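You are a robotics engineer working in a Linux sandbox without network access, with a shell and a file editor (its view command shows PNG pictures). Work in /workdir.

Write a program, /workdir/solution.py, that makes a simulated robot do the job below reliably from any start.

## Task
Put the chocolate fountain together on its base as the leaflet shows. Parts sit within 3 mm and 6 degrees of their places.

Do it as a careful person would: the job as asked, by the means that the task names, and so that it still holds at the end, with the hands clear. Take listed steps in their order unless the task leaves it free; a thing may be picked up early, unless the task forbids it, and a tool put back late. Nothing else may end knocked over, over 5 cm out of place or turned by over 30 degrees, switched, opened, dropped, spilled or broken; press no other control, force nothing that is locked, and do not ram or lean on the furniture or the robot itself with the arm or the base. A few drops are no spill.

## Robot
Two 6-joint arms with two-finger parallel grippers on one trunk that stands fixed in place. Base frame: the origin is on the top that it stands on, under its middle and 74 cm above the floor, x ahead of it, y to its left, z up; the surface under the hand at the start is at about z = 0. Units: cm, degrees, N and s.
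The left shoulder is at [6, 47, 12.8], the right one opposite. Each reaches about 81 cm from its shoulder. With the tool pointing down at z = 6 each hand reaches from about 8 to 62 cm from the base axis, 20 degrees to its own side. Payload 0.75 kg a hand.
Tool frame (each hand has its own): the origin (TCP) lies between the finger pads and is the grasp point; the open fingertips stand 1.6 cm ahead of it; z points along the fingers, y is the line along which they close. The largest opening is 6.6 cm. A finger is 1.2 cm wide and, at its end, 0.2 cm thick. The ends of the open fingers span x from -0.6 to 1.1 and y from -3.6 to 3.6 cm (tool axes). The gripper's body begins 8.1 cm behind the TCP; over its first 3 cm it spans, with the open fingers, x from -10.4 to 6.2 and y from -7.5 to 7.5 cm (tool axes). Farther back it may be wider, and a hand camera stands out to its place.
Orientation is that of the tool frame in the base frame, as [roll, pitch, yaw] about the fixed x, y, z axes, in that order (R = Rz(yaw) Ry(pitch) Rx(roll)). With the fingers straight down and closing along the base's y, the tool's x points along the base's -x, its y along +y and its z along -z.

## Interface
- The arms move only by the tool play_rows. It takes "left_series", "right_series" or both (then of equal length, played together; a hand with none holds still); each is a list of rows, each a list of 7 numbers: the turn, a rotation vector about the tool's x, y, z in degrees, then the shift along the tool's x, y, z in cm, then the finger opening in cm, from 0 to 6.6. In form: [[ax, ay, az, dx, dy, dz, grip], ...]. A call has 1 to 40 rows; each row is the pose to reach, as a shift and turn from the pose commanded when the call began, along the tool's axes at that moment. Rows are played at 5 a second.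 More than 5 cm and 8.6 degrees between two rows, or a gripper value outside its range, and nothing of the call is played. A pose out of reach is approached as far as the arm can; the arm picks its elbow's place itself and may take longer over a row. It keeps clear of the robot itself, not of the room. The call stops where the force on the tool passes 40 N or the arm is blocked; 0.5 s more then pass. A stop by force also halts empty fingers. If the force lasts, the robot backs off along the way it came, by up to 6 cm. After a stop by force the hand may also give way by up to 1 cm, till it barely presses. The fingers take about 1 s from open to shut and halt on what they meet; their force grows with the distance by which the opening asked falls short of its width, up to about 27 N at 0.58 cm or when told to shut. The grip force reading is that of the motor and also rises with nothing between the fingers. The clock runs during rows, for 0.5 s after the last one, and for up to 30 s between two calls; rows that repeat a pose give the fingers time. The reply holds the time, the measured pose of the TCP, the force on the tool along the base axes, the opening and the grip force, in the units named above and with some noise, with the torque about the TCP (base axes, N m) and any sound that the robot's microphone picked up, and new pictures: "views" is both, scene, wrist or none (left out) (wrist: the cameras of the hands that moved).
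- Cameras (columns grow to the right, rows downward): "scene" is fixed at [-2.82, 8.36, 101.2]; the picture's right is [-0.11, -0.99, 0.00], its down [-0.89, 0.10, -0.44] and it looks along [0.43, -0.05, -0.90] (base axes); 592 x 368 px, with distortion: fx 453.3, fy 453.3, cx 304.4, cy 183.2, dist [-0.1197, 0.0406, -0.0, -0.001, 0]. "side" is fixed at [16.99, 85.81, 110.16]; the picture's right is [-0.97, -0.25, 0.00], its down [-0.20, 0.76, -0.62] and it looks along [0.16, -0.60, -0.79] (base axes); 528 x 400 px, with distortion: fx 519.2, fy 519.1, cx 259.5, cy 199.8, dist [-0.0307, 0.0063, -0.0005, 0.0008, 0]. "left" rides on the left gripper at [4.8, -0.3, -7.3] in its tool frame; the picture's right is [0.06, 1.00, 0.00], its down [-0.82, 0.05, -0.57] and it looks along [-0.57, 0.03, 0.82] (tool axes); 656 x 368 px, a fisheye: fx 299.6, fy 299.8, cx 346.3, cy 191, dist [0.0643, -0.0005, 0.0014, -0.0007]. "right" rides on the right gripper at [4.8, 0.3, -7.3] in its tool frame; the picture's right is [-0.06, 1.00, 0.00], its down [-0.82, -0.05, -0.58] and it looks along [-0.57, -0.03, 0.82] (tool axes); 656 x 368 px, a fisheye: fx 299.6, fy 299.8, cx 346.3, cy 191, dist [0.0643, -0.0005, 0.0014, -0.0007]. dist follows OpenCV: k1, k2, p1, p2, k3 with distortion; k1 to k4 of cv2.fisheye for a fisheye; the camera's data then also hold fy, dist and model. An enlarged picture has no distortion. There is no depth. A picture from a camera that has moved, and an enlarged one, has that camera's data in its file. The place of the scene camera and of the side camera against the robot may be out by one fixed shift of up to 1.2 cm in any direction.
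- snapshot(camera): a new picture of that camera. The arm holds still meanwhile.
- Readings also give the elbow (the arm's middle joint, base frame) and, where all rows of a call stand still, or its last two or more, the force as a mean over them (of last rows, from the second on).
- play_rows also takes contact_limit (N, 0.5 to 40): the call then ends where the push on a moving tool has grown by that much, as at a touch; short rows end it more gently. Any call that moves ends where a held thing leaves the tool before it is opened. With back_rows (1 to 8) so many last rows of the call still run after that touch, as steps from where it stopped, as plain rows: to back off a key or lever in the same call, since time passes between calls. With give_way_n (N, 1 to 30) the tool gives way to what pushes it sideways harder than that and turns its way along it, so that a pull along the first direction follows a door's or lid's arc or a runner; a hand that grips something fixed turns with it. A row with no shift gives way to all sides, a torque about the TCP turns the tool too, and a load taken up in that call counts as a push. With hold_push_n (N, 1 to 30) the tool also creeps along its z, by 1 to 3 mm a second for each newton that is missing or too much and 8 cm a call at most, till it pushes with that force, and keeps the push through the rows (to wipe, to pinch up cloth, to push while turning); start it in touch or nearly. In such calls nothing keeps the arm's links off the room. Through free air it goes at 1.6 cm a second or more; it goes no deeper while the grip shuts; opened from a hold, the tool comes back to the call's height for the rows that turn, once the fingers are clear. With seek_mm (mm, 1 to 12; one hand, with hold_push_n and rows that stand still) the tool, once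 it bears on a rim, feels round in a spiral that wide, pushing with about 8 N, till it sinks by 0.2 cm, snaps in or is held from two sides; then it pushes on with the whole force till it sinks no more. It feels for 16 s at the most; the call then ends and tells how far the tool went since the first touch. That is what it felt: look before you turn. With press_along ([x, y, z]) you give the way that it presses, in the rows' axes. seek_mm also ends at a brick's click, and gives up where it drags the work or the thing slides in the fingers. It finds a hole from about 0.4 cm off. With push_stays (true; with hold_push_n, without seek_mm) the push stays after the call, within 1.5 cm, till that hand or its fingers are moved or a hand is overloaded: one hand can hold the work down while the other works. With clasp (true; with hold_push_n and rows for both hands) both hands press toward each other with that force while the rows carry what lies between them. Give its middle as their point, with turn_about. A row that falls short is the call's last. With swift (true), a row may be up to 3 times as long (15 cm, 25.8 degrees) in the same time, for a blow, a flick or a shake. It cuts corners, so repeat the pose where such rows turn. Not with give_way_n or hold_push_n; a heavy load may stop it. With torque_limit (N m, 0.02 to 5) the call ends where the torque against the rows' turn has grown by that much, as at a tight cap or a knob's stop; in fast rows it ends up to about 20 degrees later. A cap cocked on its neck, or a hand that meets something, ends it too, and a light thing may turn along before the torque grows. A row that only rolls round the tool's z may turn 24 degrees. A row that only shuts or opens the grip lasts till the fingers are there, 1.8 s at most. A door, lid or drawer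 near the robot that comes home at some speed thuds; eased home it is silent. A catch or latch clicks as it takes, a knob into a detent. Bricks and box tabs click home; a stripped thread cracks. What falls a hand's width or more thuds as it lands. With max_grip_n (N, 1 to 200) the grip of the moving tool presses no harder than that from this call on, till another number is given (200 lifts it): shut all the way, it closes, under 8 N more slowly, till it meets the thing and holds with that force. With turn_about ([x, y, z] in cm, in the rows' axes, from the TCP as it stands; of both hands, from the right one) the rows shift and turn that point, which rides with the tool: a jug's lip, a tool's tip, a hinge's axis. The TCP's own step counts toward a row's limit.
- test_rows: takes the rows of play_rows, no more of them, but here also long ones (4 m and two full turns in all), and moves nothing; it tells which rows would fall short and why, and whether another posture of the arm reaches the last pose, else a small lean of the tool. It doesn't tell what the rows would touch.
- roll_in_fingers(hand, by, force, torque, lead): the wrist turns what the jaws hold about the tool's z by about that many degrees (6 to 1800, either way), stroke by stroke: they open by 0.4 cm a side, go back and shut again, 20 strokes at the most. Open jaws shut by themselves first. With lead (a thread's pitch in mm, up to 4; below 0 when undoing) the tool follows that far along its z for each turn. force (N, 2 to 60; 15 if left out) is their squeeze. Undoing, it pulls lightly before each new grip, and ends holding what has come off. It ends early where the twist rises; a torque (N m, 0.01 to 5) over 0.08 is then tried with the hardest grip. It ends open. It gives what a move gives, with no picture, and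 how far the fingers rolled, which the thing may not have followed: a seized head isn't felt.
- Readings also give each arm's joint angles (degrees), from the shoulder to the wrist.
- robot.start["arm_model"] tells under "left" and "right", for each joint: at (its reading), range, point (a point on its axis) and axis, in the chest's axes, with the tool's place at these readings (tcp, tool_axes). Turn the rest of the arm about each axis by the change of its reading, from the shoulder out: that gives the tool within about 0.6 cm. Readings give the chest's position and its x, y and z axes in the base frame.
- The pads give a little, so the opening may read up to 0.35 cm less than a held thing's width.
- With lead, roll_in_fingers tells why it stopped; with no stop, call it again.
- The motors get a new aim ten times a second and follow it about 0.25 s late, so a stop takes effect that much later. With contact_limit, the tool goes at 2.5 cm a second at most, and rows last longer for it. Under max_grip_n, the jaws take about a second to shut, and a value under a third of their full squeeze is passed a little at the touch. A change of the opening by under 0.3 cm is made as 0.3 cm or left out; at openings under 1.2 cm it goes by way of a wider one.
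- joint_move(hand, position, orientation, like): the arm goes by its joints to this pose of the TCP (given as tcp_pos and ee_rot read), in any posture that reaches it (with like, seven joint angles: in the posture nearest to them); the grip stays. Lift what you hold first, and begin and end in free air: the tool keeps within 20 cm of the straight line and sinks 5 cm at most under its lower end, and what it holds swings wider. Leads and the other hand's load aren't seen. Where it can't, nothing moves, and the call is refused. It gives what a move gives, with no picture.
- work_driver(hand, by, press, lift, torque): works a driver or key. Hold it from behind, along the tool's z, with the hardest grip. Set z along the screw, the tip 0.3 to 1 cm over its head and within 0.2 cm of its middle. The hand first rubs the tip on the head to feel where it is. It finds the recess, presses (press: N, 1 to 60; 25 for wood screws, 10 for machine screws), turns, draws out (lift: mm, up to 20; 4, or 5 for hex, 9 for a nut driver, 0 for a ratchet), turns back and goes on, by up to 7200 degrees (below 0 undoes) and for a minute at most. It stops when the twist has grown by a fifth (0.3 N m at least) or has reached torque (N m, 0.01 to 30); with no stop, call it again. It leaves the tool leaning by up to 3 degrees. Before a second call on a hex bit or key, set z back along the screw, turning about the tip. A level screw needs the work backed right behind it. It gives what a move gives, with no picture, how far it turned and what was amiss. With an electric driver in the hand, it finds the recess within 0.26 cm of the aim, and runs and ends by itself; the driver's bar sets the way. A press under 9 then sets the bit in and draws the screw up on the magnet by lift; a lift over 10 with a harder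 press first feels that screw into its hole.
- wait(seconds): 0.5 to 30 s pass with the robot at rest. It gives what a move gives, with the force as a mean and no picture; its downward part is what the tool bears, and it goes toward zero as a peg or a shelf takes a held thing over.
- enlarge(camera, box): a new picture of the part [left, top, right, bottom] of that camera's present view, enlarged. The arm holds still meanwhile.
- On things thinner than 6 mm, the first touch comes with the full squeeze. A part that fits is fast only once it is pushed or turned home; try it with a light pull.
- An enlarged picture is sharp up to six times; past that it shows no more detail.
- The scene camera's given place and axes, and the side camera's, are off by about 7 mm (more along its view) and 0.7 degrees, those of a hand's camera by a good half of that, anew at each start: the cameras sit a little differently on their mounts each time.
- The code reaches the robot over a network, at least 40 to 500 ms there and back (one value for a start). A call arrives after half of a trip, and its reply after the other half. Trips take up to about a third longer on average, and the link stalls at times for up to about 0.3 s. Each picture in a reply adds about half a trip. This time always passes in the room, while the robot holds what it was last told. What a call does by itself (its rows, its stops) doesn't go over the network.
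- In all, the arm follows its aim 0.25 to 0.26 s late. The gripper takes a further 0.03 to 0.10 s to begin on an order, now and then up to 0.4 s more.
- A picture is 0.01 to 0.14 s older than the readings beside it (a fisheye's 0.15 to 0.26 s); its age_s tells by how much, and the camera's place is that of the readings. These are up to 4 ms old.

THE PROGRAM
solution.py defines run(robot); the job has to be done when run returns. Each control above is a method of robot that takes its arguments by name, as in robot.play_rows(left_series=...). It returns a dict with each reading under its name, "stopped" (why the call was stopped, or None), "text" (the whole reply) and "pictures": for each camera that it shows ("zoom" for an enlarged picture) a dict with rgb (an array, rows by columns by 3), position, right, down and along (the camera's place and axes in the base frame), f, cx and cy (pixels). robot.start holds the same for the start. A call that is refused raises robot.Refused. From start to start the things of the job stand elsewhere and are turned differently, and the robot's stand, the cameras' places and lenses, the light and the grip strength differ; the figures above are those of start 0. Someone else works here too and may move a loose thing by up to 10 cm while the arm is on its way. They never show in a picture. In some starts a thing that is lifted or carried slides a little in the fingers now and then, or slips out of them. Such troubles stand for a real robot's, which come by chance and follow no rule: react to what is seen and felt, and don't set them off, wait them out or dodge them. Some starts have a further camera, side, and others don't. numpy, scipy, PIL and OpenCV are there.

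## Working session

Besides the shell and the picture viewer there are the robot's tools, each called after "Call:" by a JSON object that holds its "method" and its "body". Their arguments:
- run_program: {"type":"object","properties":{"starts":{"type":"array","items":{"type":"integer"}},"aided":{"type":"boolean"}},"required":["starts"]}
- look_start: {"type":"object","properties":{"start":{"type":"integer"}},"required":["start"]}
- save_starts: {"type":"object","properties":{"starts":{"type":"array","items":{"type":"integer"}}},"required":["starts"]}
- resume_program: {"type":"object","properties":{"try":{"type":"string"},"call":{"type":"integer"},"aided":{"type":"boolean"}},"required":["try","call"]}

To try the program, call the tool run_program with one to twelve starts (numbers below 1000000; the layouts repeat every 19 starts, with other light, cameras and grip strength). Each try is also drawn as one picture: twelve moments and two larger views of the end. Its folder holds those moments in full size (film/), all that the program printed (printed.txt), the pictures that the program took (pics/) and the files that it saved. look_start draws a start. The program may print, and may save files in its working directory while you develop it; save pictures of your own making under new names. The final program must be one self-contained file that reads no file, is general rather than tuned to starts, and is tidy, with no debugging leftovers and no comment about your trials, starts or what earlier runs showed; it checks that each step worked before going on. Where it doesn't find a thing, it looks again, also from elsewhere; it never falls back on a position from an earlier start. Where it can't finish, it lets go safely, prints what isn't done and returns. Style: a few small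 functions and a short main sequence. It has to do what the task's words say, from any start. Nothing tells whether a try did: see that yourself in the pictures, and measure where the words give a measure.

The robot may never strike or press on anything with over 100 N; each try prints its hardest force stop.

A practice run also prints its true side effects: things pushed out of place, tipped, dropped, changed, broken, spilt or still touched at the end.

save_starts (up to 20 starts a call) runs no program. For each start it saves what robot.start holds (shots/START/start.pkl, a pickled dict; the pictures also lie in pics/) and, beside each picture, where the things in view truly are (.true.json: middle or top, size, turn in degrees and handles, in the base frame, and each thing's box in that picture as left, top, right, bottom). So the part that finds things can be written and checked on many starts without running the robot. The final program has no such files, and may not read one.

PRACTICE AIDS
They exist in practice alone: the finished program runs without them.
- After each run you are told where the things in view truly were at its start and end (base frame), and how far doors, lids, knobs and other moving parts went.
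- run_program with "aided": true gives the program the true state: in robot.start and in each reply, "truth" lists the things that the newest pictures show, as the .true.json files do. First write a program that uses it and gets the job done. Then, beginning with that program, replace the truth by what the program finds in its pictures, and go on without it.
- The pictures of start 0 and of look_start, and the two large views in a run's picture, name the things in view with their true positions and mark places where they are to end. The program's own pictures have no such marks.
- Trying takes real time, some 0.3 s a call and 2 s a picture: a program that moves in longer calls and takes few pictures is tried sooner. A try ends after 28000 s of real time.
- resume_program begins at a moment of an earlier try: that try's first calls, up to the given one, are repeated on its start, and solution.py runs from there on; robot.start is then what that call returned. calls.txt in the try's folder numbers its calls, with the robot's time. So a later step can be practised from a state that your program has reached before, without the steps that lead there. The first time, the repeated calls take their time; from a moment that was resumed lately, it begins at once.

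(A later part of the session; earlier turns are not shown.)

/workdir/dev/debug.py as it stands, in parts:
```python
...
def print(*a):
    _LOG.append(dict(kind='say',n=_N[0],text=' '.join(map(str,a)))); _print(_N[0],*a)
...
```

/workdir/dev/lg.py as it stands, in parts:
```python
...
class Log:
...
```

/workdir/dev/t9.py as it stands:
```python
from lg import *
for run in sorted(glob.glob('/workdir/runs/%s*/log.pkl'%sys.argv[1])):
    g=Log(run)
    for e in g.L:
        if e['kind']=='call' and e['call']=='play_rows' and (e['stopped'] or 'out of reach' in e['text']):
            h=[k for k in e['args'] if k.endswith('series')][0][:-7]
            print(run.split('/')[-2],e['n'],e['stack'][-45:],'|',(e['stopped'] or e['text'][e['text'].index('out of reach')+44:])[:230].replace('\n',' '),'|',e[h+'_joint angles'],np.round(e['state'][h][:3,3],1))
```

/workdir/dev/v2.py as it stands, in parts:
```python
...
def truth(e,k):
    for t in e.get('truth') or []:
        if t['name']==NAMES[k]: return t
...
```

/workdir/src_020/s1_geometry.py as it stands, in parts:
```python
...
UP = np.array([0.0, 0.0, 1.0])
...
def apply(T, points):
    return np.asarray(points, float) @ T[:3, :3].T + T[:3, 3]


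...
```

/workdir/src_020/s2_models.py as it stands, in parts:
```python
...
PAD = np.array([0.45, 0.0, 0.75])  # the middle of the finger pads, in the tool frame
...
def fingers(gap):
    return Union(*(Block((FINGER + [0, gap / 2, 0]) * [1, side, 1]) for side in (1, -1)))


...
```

Call:
{"method": "run_program", "body": {"starts": [46,47,48,49,50,51], "aided": true}}

```text
start 46: the program ran to its end; ended at 1104 s after 656 calls; force stops 0; side effects: none; picture: runs/021_start46/film.png
truly, at the start (base frame, cm): chocolate fountain base middle [36.0, 0.0, 4.9], turned -88.0 degrees; fountain auger middle [40.4, 15.2, 8.9], turned -88.0 degrees; fountain tube middle [47.1, -15.9, 8.5], turned 136.0 degrees; large fountain tier middle [38.7, 29.4, 2.6], turned -137.0 degrees; medium fountain tier middle [30.3, -30.8, 2.6], turned 172.0 degrees; small fountain tier middle [42.3, -26.4, 2.6], turned 78.0 degrees; auger guide middle [33.2, 15.1, 1.9], turned -110.0 degrees; fountain crown middle [25.6, -17.0, 2.8], turned -172.0 degrees; blue parts board middle [35.0, 0.0, 1.2], turned -88.0 degrees; fountain leaflet middle [63.4, 18.6, 28.6], turned -92.0 degrees; waffle iron cord middle [68.0, -32.0, 16.9]; waffle iron lid middle [72.0, -14.9, 24.2], turned to -0.0 degrees (shut 0.0, open 100.0); waffle iron middle [72.0, -16.6, 18.9], turned 180.0 degrees; waffle iron plug middle [69.0, -37.3, 24.3], turned 180.0 degrees
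truly, at the end (base frame, cm): chocolate fountain base middle [36.0, 0.0, 4.9], turned -88.0 degrees; fountain auger middle [36.0, 0.0, 13.9], turned -87.0 degrees; fountain tube middle [36.0, 0.0, 13.5], turned 166.0 degrees; large fountain tier middle [36.1, 0.0, 11.7], turned 166.0 degrees; medium fountain tier middle [36.1, 0.1, 14.9], turned 175.0 degrees; small fountain tier middle [36.0, 0.1, 18.1], turned 79.0 degrees; auger guide middle [36.1, 0.0, 21.3], turned -78.0 degrees; fountain crown middle [36.0, 0.0, 21.4], turned -164.0 degrees
truly, parts that move: waffle iron lid turns from 0 (shut) to 100 (open) degrees: -0 at the start, -0 to -0 on the way, -0 at the end; top baking drawer slides from 0 (shut) to 392 (open) mm: 0 at the start, 0 to 0 on the way, 0 at the end; waffle iron dial turns from 0 (shut) to 90 (open) degrees: 0 at the start, 0 to 0 on the way, 0 at the end
108 Trouble with the auger: it is not where it was seen.
585 Trouble with the crown: it slipped out of the fingers.
656 The fountain is assembled.
656 calls 656 pics 344 cpu 290 clock 1104.1

start 47: the program ran to its end; ended at 749 s after 538 calls; force stops 0; side effects: none; picture: runs/021_start47/film.png
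truly, at the start (base frame, cm): chocolate fountain base middle [40.2, 5.5, 4.9], turned -176.0 degrees; fountain auger middle [41.9, 23.8, 8.9], turned -90.0 degrees; fountain tube middle [46.1, -8.4, 8.5], turned 115.0 degrees; large fountain tier middle [33.5, 43.6, 2.6], turned 8.0 degrees; medium fountain tier middle [30.5, -19.2, 2.6], turned -90.0 degrees; small fountain tier middle [44.7, -18.1, 2.6], turned -161.0 degrees; auger guide middle [35.9, 18.2, 1.9], turned 125.0 degrees; fountain crown middle [25.0, -8.0, 2.8], turned 107.0 degrees; blue parts board middle [36.0, 8.8, 1.2], turned -90.0 degrees; fountain leaflet middle [67.3, 18.9, 28.6], turned -87.0 degrees; waffle iron cord middle [68.0, -27.0, 16.9]; waffle iron lid middle [72.0, -9.9, 24.2], turned to -0.0 degrees (shut 0.0, open 100.0); waffle iron middle [72.0, -11.6, 18.9], turned 180.0 degrees; waffle iron plug middle [69.0, -32.3, 24.3], turned 180.0 degrees
truly, at the end (base frame, cm): chocolate fountain base middle [40.2, 5.5, 4.9], turned -176.0 degrees; fountain auger middle [40.2, 5.5, 13.9], turned 1.0 degrees; fountain tube middle [40.2, 5.5, 13.5], turned 113.0 degrees; large fountain tier middle [40.1, 5.5, 11.7], turned -38.0 degrees; medium fountain tier middle [40.1, 5.4, 14.9], turned -43.0 degrees; small fountain tier middle [40.1, 5.5, 18.1], turned -101.0 degrees; auger guide middle [40.2, 5.5, 21.3], turned 155.0 degrees; fountain crown middle [40.2, 5.5, 21.4], turned 107.0 degrees
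truly, parts that move: waffle iron lid turns from 0 (shut) to 100 (open) degrees: -0 at the start, -0 to -0 on the way, -0 at the end; waffle iron dial turns from 0 (shut) to 90 (open) degrees: 0 at the start, 0 to 0 on the way, 0 at the end; top baking drawer slides from 0 (shut) to 392 (open) mm: 0 at the start, 0 to 0 on the way, 0 at the end
538 The fountain is assembled.
538 calls 538 pics 249 cpu 215 clock 748.7

start 48: the program ran to its end; ended at 877 s after 570 calls; force stops 0; side effects: none; picture: runs/021_start48/film.png
truly, at the start (base frame, cm): chocolate fountain base middle [37.5, 7.7, 4.9], turned -90.0 degrees; fountain auger middle [42.6, 22.7, 8.9], turned -90.0 degrees; fountain tube middle [44.0, -13.4, 8.5], turned -53.0 degrees; large fountain tier middle [28.0, 38.8, 2.6], turned -114.0 degrees; medium fountain tier middle [29.6, -22.9, 2.6], turned -73.0 degrees; small fountain tier middle [41.5, -27.0, 2.6], turned -90.0 degrees; auger guide middle [50.7, 8.5, 1.4], turned -81.0 degrees; fountain crown middle [21.7, -6.6, 2.3], turned -124.0 degrees; blue parts board middle [36.5, 7.7, 1.2], turned -90.0 degrees; waffle iron cord middle [68.0, -27.0, 16.9]; fountain leaflet middle [64.6, 23.5, 28.6], turned -85.0 degrees; waffle iron lid middle [72.0, -9.9, 24.2], turned to -0.0 degrees (shut 0.0, open 100.0); waffle iron middle [72.0, -11.6, 18.9], turned 180.0 degrees; waffle iron plug middle [69.0, -32.3, 24.3], turned 180.0 degrees
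truly, at the end (base frame, cm): chocolate fountain base middle [36.3, 5.8, 4.9], turned -88.0 degrees; fountain auger middle [36.3, 5.8, 13.9], turned -87.0 degrees; fountain tube middle [36.3, 5.8, 13.5], turned -36.0 degrees; large fountain tier middle [36.3, 5.7, 11.7], turned -111.0 degrees; medium fountain tier middle [36.3, 5.8, 14.9], turned -30.0 degrees; small fountain tier middle [36.3, 5.8, 18.1], turned -14.0 degrees; auger guide middle [36.3, 5.8, 21.3], turned -94.0 degrees; fountain crown middle [36.3, 5.8, 21.4], turned -121.0 degrees
truly, parts that move: waffle iron lid turns from 0 (shut) to 100 (open) degrees: -0 at the start, -0 to -0 on the way, -0 at the end; waffle iron dial turns from 0 (shut) to 90 (open) degrees: 0 at the start, 0 to 0 on the way, 0 at the end; top baking drawer slides from 0 (shut) to 392 (open) mm: 0 at the start, 0 to 0 on the way, 0 at the end; second baking drawer slides from 0 (shut) to 392 (open) mm: 0 at the start, 0 to 0 on the way, 0 at the end
570 The fountain is assembled.
570 calls 570 pics 239 cpu 209 clock 877.3

start 49: the program ran to its end; ended at 968 s after 629 calls; force stops 0; side effects: none; picture: runs/021_start49/film.png
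truly, at the start (base frame, cm): chocolate fountain base middle [29.6, 6.0, 4.9], turned -79.0 degrees; fountain auger middle [37.8, 20.5, 8.9], turned -91.0 degrees; fountain tube middle [33.9, -10.6, 8.5], turned -118.0 degrees; large fountain tier middle [19.0, 33.9, 2.6], turned -167.0 degrees; medium fountain tier middle [25.6, -28.1, 2.6], turned -96.0 degrees; small fountain tier middle [42.7, -32.2, 2.3], turned -59.0 degrees; auger guide middle [46.0, 25.3, 1.4], turned -75.0 degrees; fountain crown middle [26.0, -9.4, 2.8], turned -91.0 degrees; blue parts board middle [31.6, 5.5, 1.2], turned -91.0 degrees; fountain leaflet middle [61.9, 16.2, 28.6], turned -89.0 degrees; waffle iron lid middle [67.0, -14.9, 24.2], turned to -0.0 degrees (shut 0.0, open 100.0); waffle iron middle [67.0, -16.6, 18.9], turned 180.0 degrees; waffle iron cord middle [63.0, -32.0, 16.9]; waffle iron plug middle [64.0, -37.3, 24.3], turned 180.0 degrees; waffle iron dial middle [72.8, -6.3, 18.9], turned to 0.0 degrees (shut 0.0, open 90.0)
truly, at the end (base frame, cm): chocolate fountain base middle [29.6, 6.0, 4.9], turned -79.0 degrees; fountain auger middle [29.6, 6.0, 13.9], turned -80.0 degrees; fountain tube middle [29.7, 6.0, 13.5], turned -105.0 degrees; large fountain tier middle [29.7, 5.9, 11.7], turned 146.0 degrees; medium fountain tier middle [29.7, 5.9, 14.9], turned -97.0 degrees; small fountain tier middle [29.7, 5.9, 18.1], turned 11.0 degrees; auger guide middle [29.7, 5.9, 21.3], turned -96.0 degrees; fountain crown middle [29.7, 6.0, 21.4], turned -115.0 degrees; waffle iron plug middle [64.0, -37.3, 24.3], turned 180.0 degrees
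truly, parts that move: waffle iron lid turns from 0 (shut) to 100 (open) degrees: -0 at the start, -0 to -0 on the way, -0 at the end; waffle iron dial turns from 0 (shut) to 90 (open) degrees: 0 at the start, 0 to 0 on the way, 0 at the end; top baking drawer slides from 0 (shut) to 392 (open) mm: 0 at the start, 0 to 0 on the way, 0 at the end; second baking drawer slides from 0 (shut) to 392 (open) mm: 0 at the start, 0 to 0 on the way, 0 at the end
129 Trouble with the tube: it slid in the fingers.
535 Trouble with the crown: it slipped out of the fingers.
629 The fountain is assembled.
629 calls 629 pics 280 cpu 212 clock 967.8

start 50: the program ran to its end; ended at 792 s after 584 calls; force stops 0; side effects: none; picture: runs/021_start50/film.png
truly, at the start (base frame, cm): chocolate fountain base middle [35.3, 14.2, 4.9], turned -87.0 degrees; fountain auger middle [39.5, 29.5, 8.9], turned -87.0 degrees; fountain tube middle [43.6, -4.0, 8.5], turned 90.0 degrees; large fountain tier middle [33.3, 39.7, 2.6], turned -16.0 degrees; medium fountain tier middle [29.6, -19.7, 2.6], turned 87.0 degrees; small fountain tier middle [45.2, -22.0, 2.6], turned 64.0 degrees; auger guide middle [34.7, 27.3, 1.9], turned 22.0 degrees; fountain crown middle [29.1, -6.6, 2.8], turned -93.0 degrees; blue parts board middle [34.3, 14.2, 1.2], turned -87.0 degrees; fountain leaflet middle [66.3, 20.0, 28.6], turned -90.0 degrees; waffle iron lid middle [72.0, -9.8, 24.2], turned to -0.0 degrees (shut 0.0, open 100.0)
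truly, at the end (base frame, cm): chocolate fountain base middle [35.3, 14.2, 4.9], turned -87.0 degrees; fountain auger middle [35.3, 14.2, 13.9], turned -85.0 degrees; fountain tube middle [35.3, 14.2, 13.5], turned 106.0 degrees; large fountain tier middle [35.3, 14.2, 11.7], turned -34.0 degrees; medium fountain tier middle [35.3, 14.2, 14.9], turned 71.0 degrees; small fountain tier middle [35.3, 14.2, 18.1], turned 148.0 degrees; auger guide middle [35.3, 14.2, 21.3], turned 21.0 degrees; fountain crown middle [35.3, 14.2, 21.4], turned -92.0 degrees
truly, parts that move: waffle iron lid turns from 0 (shut) to 100 (open) degrees: -0 at the start, -0 to -0 on the way, -0 at the end; top baking drawer slides from 0 (shut) to 392 (open) mm: 0 at the start, 0 to 0 on the way, 0 at the end; waffle iron dial turns from 0 (shut) to 90 (open) degrees: 0 at the start, 0 to 0 on the way, 0 at the end
130 Trouble with the tube: it slipped out of the fingers.
584 The fountain is assembled.
584 calls 584 pics 262 cpu 178 clock 792.2

start 51: the program ran to its end; ended at 874 s after 428 calls; force stops 12, the hardest at 60 N; side effects: none; picture: runs/021_start51/film.png
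truly, at the start (base frame, cm): chocolate fountain base middle [31.2, 5.2, 4.9], turned -89.0 degrees; fountain auger middle [36.0, 20.3, 8.9], turned -89.0 degrees; fountain tube middle [37.7, -12.1, 8.5], turned -165.0 degrees; large fountain tier middle [35.2, 34.9, 2.6], turned -148.0 degrees; medium fountain tier middle [24.5, -20.1, 2.6], turned 172.0 degrees; small fountain tier middle [40.1, -26.4, 2.6], turned -14.0 degrees; auger guide middle [42.2, 19.3, 1.9], turned -52.0 degrees; fountain crown middle [24.9, -9.9, 2.8], turned -89.0 degrees; blue parts board middle [30.2, 5.2, 1.2], turned -89.0 degrees; fountain leaflet middle [60.1, 21.0, 28.6], turned -85.0 degrees; waffle iron cord middle [63.0, -27.0, 16.9]; waffle iron lid middle [67.0, -9.8, 24.2], turned to -0.0 degrees (shut 0.0, open 100.0); waffle iron middle [67.0, -11.5, 18.9], turned 180.0 degrees; waffle iron plug middle [64.0, -32.3, 24.3], turned 180.0 degrees; waffle iron dial middle [72.8, -1.3, 18.9], turned to 0.0 degrees (shut 0.0, open 90.0)
truly, at the end (base frame, cm): chocolate fountain base middle [30.5, 4.3, 4.9], turned -85.0 degrees; fountain auger middle [17.1, 31.8, 2.2], turned -180.0 degrees; fountain tube middle [37.7, -12.2, 8.5], turned -165.0 degrees; large fountain tier middle [35.1, 34.9, 2.6], turned -148.0 degrees; medium fountain tier middle [24.5, -20.2, 2.6], turned 172.0 degrees; small fountain tier middle [40.1, -26.5, 2.6], turned -14.0 degrees; auger guide middle [42.1, 19.2, 1.9], turned -52.0 degrees; fountain crown middle [24.9, -10.0, 2.8], turned -89.0 degrees
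truly, parts that move: waffle iron lid turns from 0 (shut) to 100 (open) degrees: -0 at the start, -0 to -0 on the way, -0 at the end; waffle iron dial turns from 0 (shut) to 90 (open) degrees: 0 at the start, 0 to 0 on the way, 0 at the end; top baking drawer slides from 0 (shut) to 392 (open) mm: 0 at the start, 0 to 0 on the way, 0 at the end; second baking drawer slides from 0 (shut) to 392 (open) mm: 0 at the start, 0 to 0 on the way, 0 at the end
73 Trouble with the auger: it slipped out of the fingers.
150 Trouble with the auger: the arm met something or came to its limit.
176 Trouble with the auger: the arm met something or came to its limit.
236 Trouble with the auger: the arm met something or came to its limit.
256 Trouble with the auger: the arm met something or came to its limit.
275 Trouble with the auger: the arm met something or came to its limit.
295 Trouble with the auger: the arm met something or came to its limit.
316 Trouble with the auger: the arm met something or came to its limit.
336 Trouble with the auger: the arm met something or came to its limit.
355 Trouble with the auger: the arm met something or came to its limit.
376 Trouble with the auger: the arm met something or came to its limit.
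395 Trouble with the auger: the arm met something or came to its limit.
415 Trouble with the auger: the arm met something or came to its limit.
428 Not put on: auger, tube, large, medium, small, guide, crown
428 calls 428 pics 242 cpu 376 clock 874.3
```

```bash
cd /workdir/dev && cat lg.py | head -60; python3 t9.py 021_start51 2>&1 | head -50
```

```text
from v2 import *
class Log:
    def __init__(s,run):
        d=pickle.load(open(glob.glob('/workdir/runs/%s*/log.pkl'%run)[0] if not run.startswith('/') else run,'rb')); s.L=d['log']; s.P=d['pics']; s.at=d['at']; s.d=d
    def pic(s,i):
        p=dict(s.P[i]); p['rgb']=cv2.imdecode(p.pop('jpg'),1)[...,::-1].copy(); return p
    def shape(s,e,n): return fingers(e['gaps'][n]) if n in HANDS else SHAPES[n]
    def others(s,e): return [(s.shape(e,n),T) for n,T in e['solids'].items() if n!=e['name']]
    def tru(s,n,name):
        for e in s.L:
            if e['kind']=='call' and e['n']==n and name in NAMES: return truth(e,name)
    def sees(s,a=0,b=9999,name=None): return [e for e in s.L if e['kind']=='see' and a<=e['n']<=b and name in(None,e['name'])]
    def over(s,n,size=400,pred=False,crop=None):
        es=s.sees(n,n); p=s.pic(es[0]['pic']); im=p['rgb'][...,::-1].copy()
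        for e,c in zip(es,((0,0,255),(0,255,0),(255,0,255),(0,255,255))):
            for q in visible_edges(p,s.shape(e,e['name']),e['T'] if pred else e['fit'][0],s.others(e),9)[0]: cv2.circle(im,(int(q[0]*8),int(q[1]*8)),11,c,-1,cv2.LINE_AA,3)
        k=size/max(im.shape); return cv2.resize(im,None,fx=k,fy=k,interpolation=cv2.INTER_AREA)
    def line(s,e):
        f=lambda v,k=2:'['+' '.join('%.*f'%(k,x) for x in v)+']'
        if e['kind']=='see':
            T,inf,sc,cnt=e['fit']; o=offset(T,e['T']); t=s.tru(e['n'],e['name']); err=''
            if t: S=e['state'][e['name']]; err='err'+f(apply(S,UP*t['size'][2]/2)-t['centre'])+' tilt %.1f/%d'%(between(S[:3,2],UP),t['tilt'])
            return '%3d  see %-5s %-6s %s %.2f n%-4d m%-3.0f d%s%s %s'%(e['n'],e['camera'],e['name'],('JOLT' if e.get('jolted') else 'ok ' if e['ok'] else 'NO ')+''.join('(%.2f)'%v for v in e.get('scores',[]) if v!=sc),sc,cnt,o@np.linalg.solve(e['spread'],o),f(o[:3]),f(o[3:],1),err)
        if e['kind']=='say': return '%3d >>> %s'%(e['n'],e['text'])
        if e['kind']=='match': return '%3d  match %-5s %-6s v%d p%d %.2f n%d %s'%(e['n'],e['camera'],e['name'],len(e['views']),e['poses'],e['fit'][2],e['fit'][3],'' if e['T'] is None else f(e['fit'][0][:3,3],1)+' tilt %.0f'%between(e['fit'][0][:3,2],UP))
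        if e['call']!='play_rows': return None
        h=[k for k in e['args'] if k.endswith('series')][0][:-7]; rows=e['args'][h+'_series']; S=e['state']; x=''
        for n,p in e['parent'].items():
            if p==h and n in PARTS and PARTS[n].onto in S: R=np.linalg.inv(S[PARTS[n].onto])@S[n]; x='%s%s t%.1f'%(n[:3],f(R[:3,3]),between(R[:3,2],UP))
        cmd=S[h][:3,:3]@np.array(rows[-1][3:6])
        return '%3d %s %-22s r%-2d c%s p%s F%s g%.2f %s %s'%(e['n'],h[0].upper(),e['stack'][-22:],len(rows),f(cmd),f(S[h][:3,3]),f(e[h+'_wrist_force'],0),e[h+'_finger_gap'],x,(e['stopped'] or '')[:60])
    def show(s,a,b,kind=None):
        for e in s.L:
            if a<=e['n']<=b and (kind is None or e['kind'] in kind):
                l=s.line(e)
                if l: print(l)
if __name__=='__main__':
    g=Log(sys.argv[1])
    if sys.argv[2]=='pic': mont([g.over(abs(int(n)),int(sys.argv[4]),int(n)<0) for n in sys.argv[5:]],'/workdir/view/%s.png'%sys.argv[3],max(1300//int(sys.argv[4]),1),1,labels=sys.argv[5:])
    else: g.show(int(sys.argv[2]),int(sys.argv[3]),(sys.argv[4:] or [None])[0])
021_start51 73 assemble/advance/place/travel/move | stopped in row 5 (left hand): the held thing left the tool; the commanded pose is now the measured one | [46.0, -2.8, 0.0, 99.8, -10.6, 64.8, 33.8] [36.5 20.1 21.2]
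021_start51 149 assemble/advance/pick/approach/settle/move | stopped in row 2 (left hand): the force on the tool passed its limit at 40 N (the readings are from after the stop); the commanded pose is now the measured one | [41.7, 19.2, 0.0, 106.5, 17.4, 36.4, -31.0] [38.1 13.3  3.5]
021_start51 175 assemble/advance/pick/approach/settle/move | stopped in row 2 (left hand): the force on the tool passed its limit at 48 N (the readings are from after the stop); the commanded pose is now the measured one | [41.3, 20.4, 0.0, 114.6, 68.3, 15.4, 98.8] [40.  10.5  2.9]
021_start51 235 assemble/advance/pick/approach/settle/move | stopped in row 2 (left hand): the force on the tool passed its limit at 47 N (the readings are from after the stop); the commanded pose is now the measured one | [63.3, 18.0, 0.0, 121.8, -18.0, 81.4, -18.9] [21.8 30.   2.4]
021_start51 255 assemble/advance/pick/approach/settle/move | stopped in row 2 (left hand): the force on the tool passed its limit at 60 N (the readings are from after the stop); the commanded pose is now the measured one | [54.8, -2.4, 0.0, 136.9, -10.2, 56.3, -30.9] [21.8 30.4  2.8]
021_start51 274 assemble/advance/pick/approach/settle/move | stopped in row 3 (left hand): the force on the tool passed its limit at 54 N (the readings are from after the stop); the commanded pose is now the measured one | [57.5, 17.3, 0.0, 119.0, -11.1, 82.9, -32.8] [22.  29.6  3. ]
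021_start51 294 assemble/advance/pick/approach/settle/move | stopped in row 2 (left hand): the force on the tool passed its limit at 46 N (the readings are from after the stop); the commanded pose is now the measured one | [28.7, -19.8, 0.0, 156.2, 31.3, 33.6, 92.8] [21.7 32.   2.9]
021_start51 315 assemble/advance/pick/approach/settle/move | stopped in row 2 (left hand): the force on the tool passed its limit at 42 N (the readings are from after the stop); the commanded pose is now the measured one | [31.4, -17.2, 0.0, 153.4, 30.0, 34.4, -82.0] [21.8 30.9  2.9]
021_start51 335 assemble/advance/pick/approach/settle/move | stopped in row 2 (left hand): the force on the tool passed its limit at 49 N (the readings are from after the stop); the commanded pose is now the measured one | [39.4, -17.5, 0.0, 150.7, -1.8, 44.2, -50.6] [21.4 35.1  2.9]
021_start51 354 assemble/advance/pick/approach/settle/move | stopped in row 2 (left hand): the force on the tool passed its limit at 47 N (the readings are from after the stop); the commanded pose is now the measured one | [20.2, -14.0, 0.0, 148.4, 17.7, 52.7, 99.3] [21.5 36.3  3.2]
021_start51 375 assemble/advance/pick/approach/settle/move | stopped in row 2 (left hand): the force on the tool passed its limit at 46 N (the readings are from after the stop); the commanded pose is now the measured one | [64.7, 17.3, 0.0, 122.8, -19.6, 80.8, -15.8] [21.5 30.   2.6]
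021_start51 394 assemble/advance/pick/approach/settle/move | stopped in row 2 (left hand): the force on the tool passed its limit at 48 N (the readings are from after the stop); the commanded pose is now the measured one | [23.3, -7.8, 0.0, 149.8, 49.9, 45.4, 77.6] [21.9 28.4  3.1]
021_start51 414 assemble/advance/pick/approach/settle/move | stopped in row 3 (left hand): the force on the tool passed its limit at 49 N (the readings are from after the stop); the commanded pose is now the measured one | [48.7, 3.3, 0.0, 130.2, -3.4, 68.1, 138.2] [21.9 31.   3.4]
```

View /workdir/runs/021_start51/film.png

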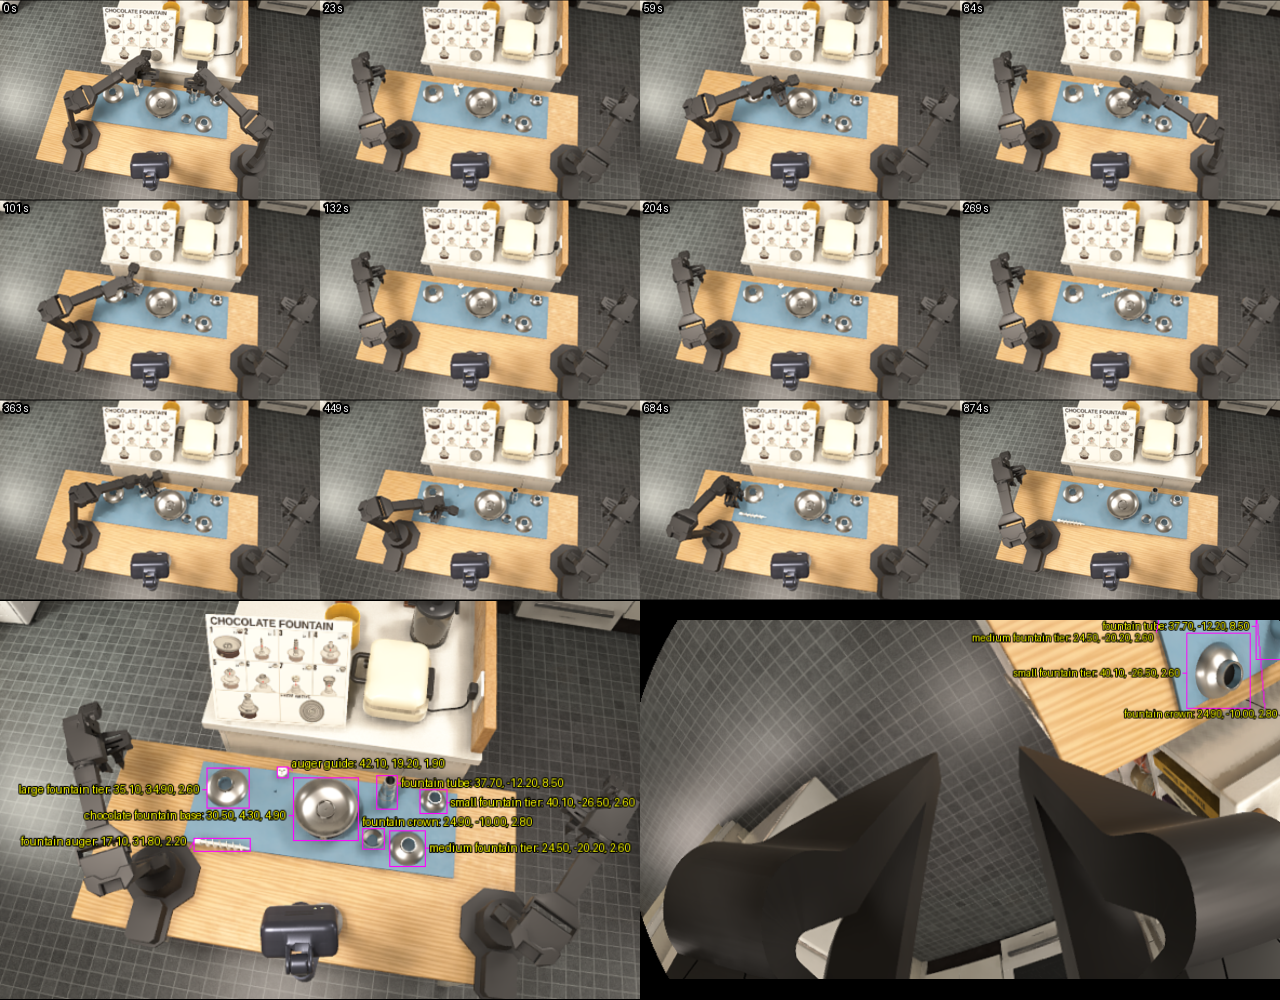

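```bash
cd /workdir/dev && python3 lg.py 021_start51 132 152 | cut -c1-190; echo; python3 lg.py 021_start51 176 256 see,say,call | grep -v " see .*\(large\|medium\|small\|crown\|guide\|tube\) " | cut -c1-190
```

```text
132 R slide_base/let_go/move r2  c[-0.02 0.12 -0.44] p[31.20 -8.40 8.89] F[0 7 -5] g0.30  
133 R e_base/let_go/set_grip r2  c[0.00 0.00 0.00] p[31.22 -8.45 8.87] F[-1 -0 -1] g2.58  
134 R slide_base/let_go/move r8  c[-0.12 -3.95 8.86] p[31.99 -13.10 17.08] F[0 1 -2] g2.58  
135  see right base   ok  0.71 n480  m0   d[-0.01 -0.03 -0.03][0.1 0.1 -0.0] err[0.14 -0.09 -0.04] tilt 0.1/0
136 R roach/park/travel/move r13 c[-21.21 -28.87 26.72] p[25.56 -56.83 27.25] F[-1 2 -1] g2.58  
137 L k/approach/travel/move r19 c[-37.16 -17.48 -18.41] p[35.98 17.35 10.63] F[-2 2 1] g4.56  
138  see left  auger  ok  0.74 n513  m2   d[0.02 -0.07 -0.13][-0.8 2.0 -0.0] err[0.28 -0.31 -0.10] tilt 89.9/90
139 L nce/pick/approach/move r3  c[1.50 -1.47 -0.21] p[37.50 15.75 10.46] F[-2 1 0] g4.56  
140  see left  auger  ok  0.76 n520  m1   d[0.02 -0.06 -0.04][-0.3 0.8 -0.1] err[0.29 -0.33 -0.11] tilt 89.9/90
141 L nce/pick/approach/move r5  c[-0.39 -0.97 -3.97] p[37.79 14.53 6.87] F[-0 0 1] g4.56  
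142  see left  auger  ok  0.71 n503  m1   d[0.01 -0.07 -0.06][-0.3 0.6 -0.1] err[0.28 -0.35 -0.13] tilt 89.9/90
143 L nce/pick/approach/move r4  c[-0.04 -0.78 -3.26] p[37.71 13.59 3.64] F[2 1 2] g4.56  
144 L k/approach/settle/move r2  c[0.59 -0.41 -0.33] p[38.05 13.35 3.50] F[-4 4 10] g4.52  
145 L k/approach/settle/move r3  c[-0.49 0.33 -0.91] p[38.10 13.31 3.48] F[-4 5 17] g4.52  
146 L k/approach/settle/move r2  c[-0.19 0.16 -0.56] p[38.09 13.32 3.45] F[-6 6 24] g4.48  
147 L k/approach/settle/move r2  c[-0.22 0.14 -0.54] p[38.06 13.34 3.45] F[-6 7 28] g4.50  
148 L k/approach/settle/move r2  c[-0.18 0.07 -0.52] p[38.08 13.32 3.47] F[-7 7 31] g4.48  
149 L k/approach/settle/move r2  c[-0.21 0.14 -0.56] p[38.09 13.30 3.50] F[-3 2 7] g4.52  stopped in row 2 (left hand): the force on the tool passed i
150 L k/approach/settle/move r5  c[-0.00 0.02 -0.03] p[38.11 13.26 3.51] F[-0 0 1] g4.54  
150 >>> Trouble with the auger: the arm met something or came to its limit.
151 L stock/park/travel/move r6  c[0.37 -0.32 15.25] p[38.02 13.37 17.59] F[1 0 -2] g4.56  
152 L stock/park/travel/move r19 c[-37.82 -7.81 25.61] p[25.24 56.99 27.36] F[-2 -0 -2] g4.56  

176 L k/approach/settle/move r5  c[-0.03 -0.04 -0.02] p[40.08 10.43 3.00] F[-0 1 1] g4.56  
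176 >>> Trouble with the auger: the arm met something or came to its limit.
177 L stock/park/travel/move r3  c[-2.13 4.31 5.61] p[37.84 14.54 7.95] F[3 -3 -2] g4.56  
178 L stock/park/travel/move r22 c[20.49 -0.14 43.74] p[26.04 57.49 27.71] F[-0 1 -2] g4.56  
179  see scene base   ok  0.80 n513  m2   d[-0.43 -0.05 1.13][-0.1 -0.0 0.0] err[0.20 -0.08 -0.13] tilt 0.3/0
186  see scene auger  ok  0.79 n268  m0   d[0.03 0.01 -0.10][-0.7 1.1 0.0] err[0.29 -0.11 -0.26] tilt 89.5/90
187 L k/approach/travel/move r19 c[-37.36 -23.63 -17.94] p[37.95 15.71 9.31] F[-2 1 1] g4.56  
188  see left  auger  ok  0.75 n537  m6   d[0.29 -0.06 0.10][0.2 -0.1 -0.2] err[0.31 -0.11 -0.28] tilt 89.8/90
189 L nce/pick/approach/move r4  c[1.21 -2.47 0.65] p[38.92 13.09 9.73] F[-2 2 -0] g4.56  
190  see left  auger  ok  0.73 n567  m4   d[0.09 -0.05 0.07][0.2 0.2 -0.1] err[0.33 -0.13 -0.30] tilt 89.9/90
191 L nce/pick/approach/move r5  c[0.45 -1.44 -3.33] p[39.41 11.55 6.43] F[-2 2 0] g4.56  
192  see left  auger  ok  0.75 n280  m1   d[0.05 -0.02 -0.02][0.1 0.0 0.0] err[0.34 -0.13 -0.31] tilt 89.9/90
193 L nce/pick/approach/move r4  c[0.51 -1.30 -2.98] p[39.93 10.18 3.62] F[-2 2 -0] g4.56  
194 L k/approach/settle/move r2  c[0.18 -0.32 -0.85] p[40.33 9.87 3.29] F[-6 5 6] g4.54  
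195 L k/approach/settle/move r3  c[-0.53 0.26 -0.88] p[40.44 9.75 3.29] F[-6 7 16] g4.52  
196 L k/approach/settle/move r2  c[-0.41 0.17 -0.60] p[40.45 9.74 3.29] F[-5 6 20] g4.50  
197 L k/approach/settle/move r2  c[-0.40 0.15 -0.54] p[40.41 9.74 3.27] F[-1 3 20] g4.54  
198 L k/approach/settle/move r2  c[-0.32 0.12 -0.50] p[40.45 9.74 3.28] F[-0 5 26] g4.52  
199 L k/approach/settle/move r2  c[-0.33 0.16 -0.53] p[40.41 9.74 3.25] F[1 2 28] g4.54  
200 L k/approach/settle/move r2  c[-0.32 0.10 -0.47] p[40.40 9.73 3.26] F[4 -0 27] g4.58  
201 L k/approach/settle/move r2  c[-0.31 0.13 -0.50] p[40.43 9.73 3.30] F[7 -2 29] g4.58  
202 L /advance/pick/set_grip r2  c[0.00 0.00 0.00] p[41.10 10.37 3.19] F[9 -0 30] g2.30  
203 L mble/advance/pick/move r14 c[1.64 -0.78 7.20] p[39.32 10.08 4.65] F[1 -0 -3] g2.30 aug[3.56 16.86 -2.01] t93.2 
204  see left  auger  JOLT(0.07) 0.57 n399  m8   d[0.73 0.93 -0.53][-66.9 113.7 2.6] err[0.27 0.28 -0.41] tilt 90.0/90
205 L e/set_down/travel/move r5  c[-1.51 3.50 5.56] p[37.92 13.17 10.61] F[4 -4 -1] g2.30 aug[2.97 20.88 3.44] t90.4 
206 L e/set_down/travel/move r14 c[-4.97 23.43 -4.92] p[21.64 30.68 6.92] F[3 -2 -1] g2.26 aug[-8.20 39.81 -0.20] t89.7 
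207 L e/set_down/travel/move r2  c[-0.28 0.25 -1.93] p[21.64 30.87 4.99] F[0 1 2] g2.26 aug[-8.18 40.04 -1.97] t90.7 
208 L e/set_down/settle/move r2  c[0.07 -0.14 -0.01] p[21.68 30.73 4.77] F[2 -1 -0] g2.28 aug[-8.14 39.89 -2.24] t90.4 
209 L ce/set_down/lower/move r4  c[-0.16 0.20 -0.71] p[21.48 30.94 4.14] F[0 -0 1] g2.28 aug[-8.39 40.11 -2.89] t90.3 
210 L ce/set_down/lower/move r3  c[0.04 -0.20 -0.37] p[21.52 30.72 3.82] F[-0 1 0] g2.28 aug[-8.29 39.89 -3.24] t90.1 
211 L ce/set_down/lower/move r3  c[0.05 0.13 -0.34] p[21.55 30.80 3.44] F[-0 0 1] g2.28 aug[-8.24 39.97 -3.58] t90.4 
212 L ce/set_down/lower/move r3  c[0.04 0.01 -0.34] p[21.72 30.75 3.16] F[0 1 7] g2.28 aug[-8.15 39.93 -3.83] t90.6 
213 L ce/set_down/lower/move r3  c[-0.08 0.08 -0.31] p[21.84 30.64 3.16] F[-2 2 13] g2.28 aug[-8.05 39.80 -3.97] t89.6 
214 L wn/release/let_go/move r2  c[0.40 -0.25 0.56] p[21.88 30.61 3.17] F[1 -1 0] g2.30  
215 L elease/let_go/set_grip r2  c[0.00 0.00 0.00] p[21.76 30.57 3.19] F[1 0 0] g4.60  
216 L wn/release/let_go/move r8  c[0.56 4.24 8.22] p[22.08 35.18 11.11] F[0 -0 -2] g4.60  
217 L stock/park/travel/move r5  c[0.23 -0.19 12.90] p[22.11 35.18 23.95] F[0 -1 -2] g4.60  
218 L stock/park/travel/move r25 c[-17.53 -4.05 13.97] p[26.29 56.99 27.39] F[-2 -0 -2] g4.60  
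219  see scene base   ok  0.82 n513  m2   d[-0.42 -0.04 1.07][-0.0 -0.0 0.0] err[0.22 -0.10 -0.13] tilt 0.4/0
226  see scene auger  JOLT(0.61) 0.70 n271  m2   d[-0.23 -0.13 -0.13][0.1 -105.7 0.3] err[0.47 -0.04 -0.38] tilt 89.0/90
227 L k/approach/travel/move r26 c[-27.72 27.11 -0.86] p[21.51 23.59 9.02] F[-0 2 -0] g4.60  
228  see left  auger  ok  0.71 n476  m13  d[-0.30 0.48 -0.19][0.1 2.4 0.1] err[0.54 0.13 -0.57] tilt 88.7/90
229 L nce/pick/approach/move r3  c[0.14 1.90 -1.09] p[22.06 25.03 7.70] F[2 -4 -1] g4.60  
230  see left  auger  ok  0.73 n513  m4   d[-0.07 0.16 -0.09][0.0 -0.1 -0.0] err[0.56 0.16 -0.61] tilt 88.6/90
231 L nce/pick/approach/move r5  c[-0.07 2.69 -2.95] p[21.98 27.52 4.88] F[1 -4 -1] g4.60  
232  see left  auger  ok  0.72 n475  m5   d[-0.12 0.19 0.03][0.3 -0.7 -0.0] err[0.57 0.19 -0.61] tilt 88.7/90
233 L nce/pick/approach/move r5  c[-0.17 2.72 -2.98] p[21.81 29.88 2.40] F[-1 -8 18] g4.56  
234 L k/approach/settle/move r2  c[0.13 0.49 -0.60] p[21.76 29.97 2.41] F[-4 -14 38] g4.58  
235 L k/approach/settle/move r3  c[0.04 0.63 -0.93] p[21.77 29.96 2.45] F[1 -0 2] g4.58  stopped in row 2 (left hand): the force on the tool passed i
236 L k/approach/settle/move r5  c[-0.01 0.01 -0.03] p[21.77 29.97 2.45] F[1 0 3] g4.60  
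236 >>> Trouble with the auger: the arm met something or came to its limit.
237 L stock/park/travel/move r5  c[-0.16 -0.26 12.88] p[21.44 30.10 14.92] F[1 -1 -2] g4.60  
238 L stock/park/travel/move r26 c[-27.30 -8.98 -8.80] p[26.25 57.05 27.30] F[-2 -1 -2] g4.60  
239  see scene base   ok  0.83 n513  m2   d[-0.46 -0.04 1.19][-0.0 -0.0 0.0] err[0.20 -0.02 -0.10] tilt 0.3/0
246  see scene auger  ok (0.69) 0.68 n273  m0   d[-0.12 -0.12 0.41][0.1 -0.3 0.1] err[0.59 0.18 -0.61] tilt 88.8/90
247 L k/approach/travel/move r25 c[-22.39 21.18 -11.77] p[22.16 29.10 11.06] F[0 1 -0] g4.60  
248  see left  auger  ok  0.78 n493  m6   d[-0.24 -0.10 0.02][0.5 -0.1 0.1] err[0.53 0.15 -0.60] tilt 89.1/90
249 L nce/pick/approach/move r2  c[-0.45 -0.52 -0.91] p[21.84 28.40 10.04] F[2 -2 1] g4.60  
250  see left  auger  ok  0.74 n493  m4   d[-0.00 -0.08 0.06][0.4 -0.9 -0.1] err[0.50 0.15 -0.58] tilt 89.2/90
251 L nce/pick/approach/move r5  c[-0.00 1.67 -4.36] p[21.77 29.88 5.86] F[-1 -0 2] g4.60  
252  see left  auger  ok  0.75 n513  m2   d[-0.07 0.02 0.06][0.3 -0.1 -0.1] err[0.47 0.14 -0.57] tilt 89.3/90
253 L nce/pick/approach/move r4  c[0.02 0.66 -2.80] p[21.75 30.36 3.12] F[-0 -1 2] g4.60  
254 L k/approach/settle/move r2  c[0.02 0.27 -0.89] p[21.80 30.37 2.80] F[-5 2 38] g4.67  
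255 L k/approach/settle/move r2  c[-0.04 0.26 -0.55] p[21.78 30.38 2.81] F[-4 1 34] g4.65  stopped in row 2 (left hand): the force on the tool passed i
256 L k/approach/settle/move r5  c[0.02 -0.01 -0.01] p[21.77 30.36 2.83] F[-2 0 2] g4.60  
256 >>> Trouble with the auger: the arm met something or came to its limit.
```

```bash
cd /workdir/dev && cat > t17.py <<'E'
from lg import *
g=Log(sys.argv[1]); name=sys.argv[2]
for e in g.L:
    if e['kind']=='call' and e['n'] in map(int,sys.argv[3:]):
        h=[k for k in e['args'] if k.endswith('series')][0][:-7]; S=e['state']; H=S[h]; A=S[name]
        c=apply(H,fingers(e[h+'_finger_gap']).corners)
        mid=apply(A,UP*7.9)
        tr=[truth(x,name) for x in g.L if x['kind']=='call' and x['n']<=e['n'] and x.get('truth') and truth(x,name)][-1]
        print(e['n'],'tcp',H[:3,3].round(2),'x',H[:3,0].round(2),'y',H[:3,1].round(2),'z',H[:3,2].round(2),'lowest finger z %.2f'%c[:,2].min(),'axis z',apply(A,UP*(np.linalg.inv(A)@H)[2,3])[2].round(2),'mid',mid.round(2),'true',np.round(tr['centre'],2),'pad in part',apply(np.linalg.inv(A)@H,PAD).round(2), 'read z',e[h+'_tcp_pos'][2])
E
python3 t17.py 021_start51 auger 144 149 175 194 212 233 254 274 294 315 335 354 375 394 414
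```

```text
144 tcp [38.05 13.35  3.5 ] x [-0.49  0.8  -0.35] y [ 0.87  0.5  -0.07] z [ 0.11 -0.34 -0.93] lowest finger z 1.65 axis z 2.06 mid [39.68 10.15  2.07] true [39.4 10.5  2.2] pad in part [0.04 0.58 4.16] read z 3.15
149 tcp [38.09 13.3   3.5 ] x [-0.49  0.8  -0.35] y [ 0.87  0.49 -0.07] z [ 0.12 -0.34 -0.93] lowest finger z 1.65 axis z 2.06 mid [39.68 10.15  2.07] true [39.4 10.5  2.2] pad in part [0.05 0.58 4.22] read z 3.15
175 tcp [40.03 10.51  2.93] x [ 0.39 -0.64  0.66] y [-0.87 -0.49  0.04] z [ 0.29 -0.59 -0.75] lowest finger z 1.77 axis z 1.93 mid [39.7  10.39  1.93] true [39.4 10.5  2.2] pad in part [0.29 0.75 8.8 ] read z 2.62
194 tcp [40.33  9.87  3.29] x [-0.46  0.73 -0.51] y [ 0.87  0.49 -0.08] z [ 0.19 -0.48 -0.86] lowest finger z 1.37 axis z 1.89 mid [39.74 10.37  1.89] true [39.4 10.5  2.2] pad in part [0.15 0.54 8.62] read z 3.23
212 tcp [21.72 30.75  3.16] x [-0.03  0.88 -0.47] y [ 1.    0.01 -0.06] z [-0.05 -0.47 -0.88] lowest finger z 1.36 axis z 1.8 mid [21.95 31.95  1.81] true [21.6 31.9  2.2] pad in part [-0.14 -0.54  9.05] read z 3.01
233 tcp [21.81 29.88  2.4 ] x [0.01 0.72 0.69] y [ 1.   -0.01 -0.  ] z [ 0.01  0.69 -0.72] lowest finger z 1.37 axis z 1.63 mid [21.87 31.89  1.59] true [21.3 31.7  2.2] pad in part [-0.32  0.46  9.07] read z 2.18
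254 tcp [21.8  30.37  2.8 ] x [0.02 0.97 0.24] y [ 1.   -0.03  0.02] z [ 0.03  0.24 -0.97] lowest finger z 1.37 axis z 1.65 mid [21.77 31.84  1.63] true [21.3 31.7  2.2] pad in part [-0.2   0.51  8.76] read z 2.56
274 tcp [21.99 29.6   3.04] x [0.14 0.78 0.61] y [ 0.98 -0.01 -0.2 ] z [-0.15  0.63 -0.76] lowest finger z 1.48 axis z 1.7 mid [21.69 31.96  1.66] true [21.3 31.7  2.2] pad in part [-0.29  1.04  9.46] read z 2.74
294 tcp [21.73 31.98  2.94] x [-0.03 -0.93  0.36] y [-1.   -0.   -0.07] z [ 0.07 -0.36 -0.93] lowest finger z 1.44 axis z 1.66 mid [21.56 31.79  1.67] true [21.3 31.7  2.2] pad in part [-0.13  0.75  8.4 ] read z 2.78
315 tcp [21.76 30.85  2.92] x [-0.01  0.94 -0.35] y [1.   0.02 0.03] z [ 0.03 -0.35 -0.94] lowest finger z 1.17 axis z 1.72 mid [21.53 31.77  1.73] true [21.3 31.7  2.2] pad in part [0.05 0.42 8.65] read z 2.93
335 tcp [21.44 35.11  2.85] x [0. 1. 0.] y [ 1.   -0.    0.05] z [ 0.05  0.   -1.  ] lowest finger z 1.32 axis z 1.79 mid [21.54 31.76  1.78] true [21.3 31.7  2.2] pad in part [-0.18  0.27  4.1 ] read z 2.7
354 tcp [21.52 36.32  3.24] x [ 0.04 -0.98  0.18] y [-0.98 -0.01  0.17] z [-0.17 -0.18 -0.97] lowest finger z 1.46 axis z 1.81 mid [21.46 31.72  1.83] true [21.3 31.7  2.2] pad in part [-0.35  0.7   3.88] read z 3.06
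375 tcp [21.52 30.    2.56] x [-0.03  0.72  0.7 ] y [ 1.   -0.02  0.06] z [ 0.05  0.7  -0.71] lowest finger z 1.41 axis z 1.93 mid [21.55 31.76  1.91] true [21.3 31.7  2.2] pad in part [-0.2   0.37  8.81] read z 2.3
394 tcp [21.94 28.37  3.14] x [ 0.09 -0.85  0.51] y [-0.98  0.    0.18] z [-0.15 -0.52 -0.84] lowest finger z 1.53 axis z 1.92 mid [21.53 31.67  1.91] true [21.3 31.7  2.2] pad in part [-0.09  0.87 11.99] read z 2.98
414 tcp [21.95 31.03  3.43] x [-0.05 -0.95 -0.32] y [-0.98 -0.01  0.19] z [-0.19  0.32 -0.93] lowest finger z 1.34 axis z 1.97 mid [21.5  31.69  1.96] true [21.3 31.7  2.2] pad in part [-0.03  0.68  8.74] read z 3.2
```

```bash
cd /workdir/dev && python3 lg.py 021_start51 pic c7_a 430 142 192 232 252 204 219
```

```text
(no output)
```

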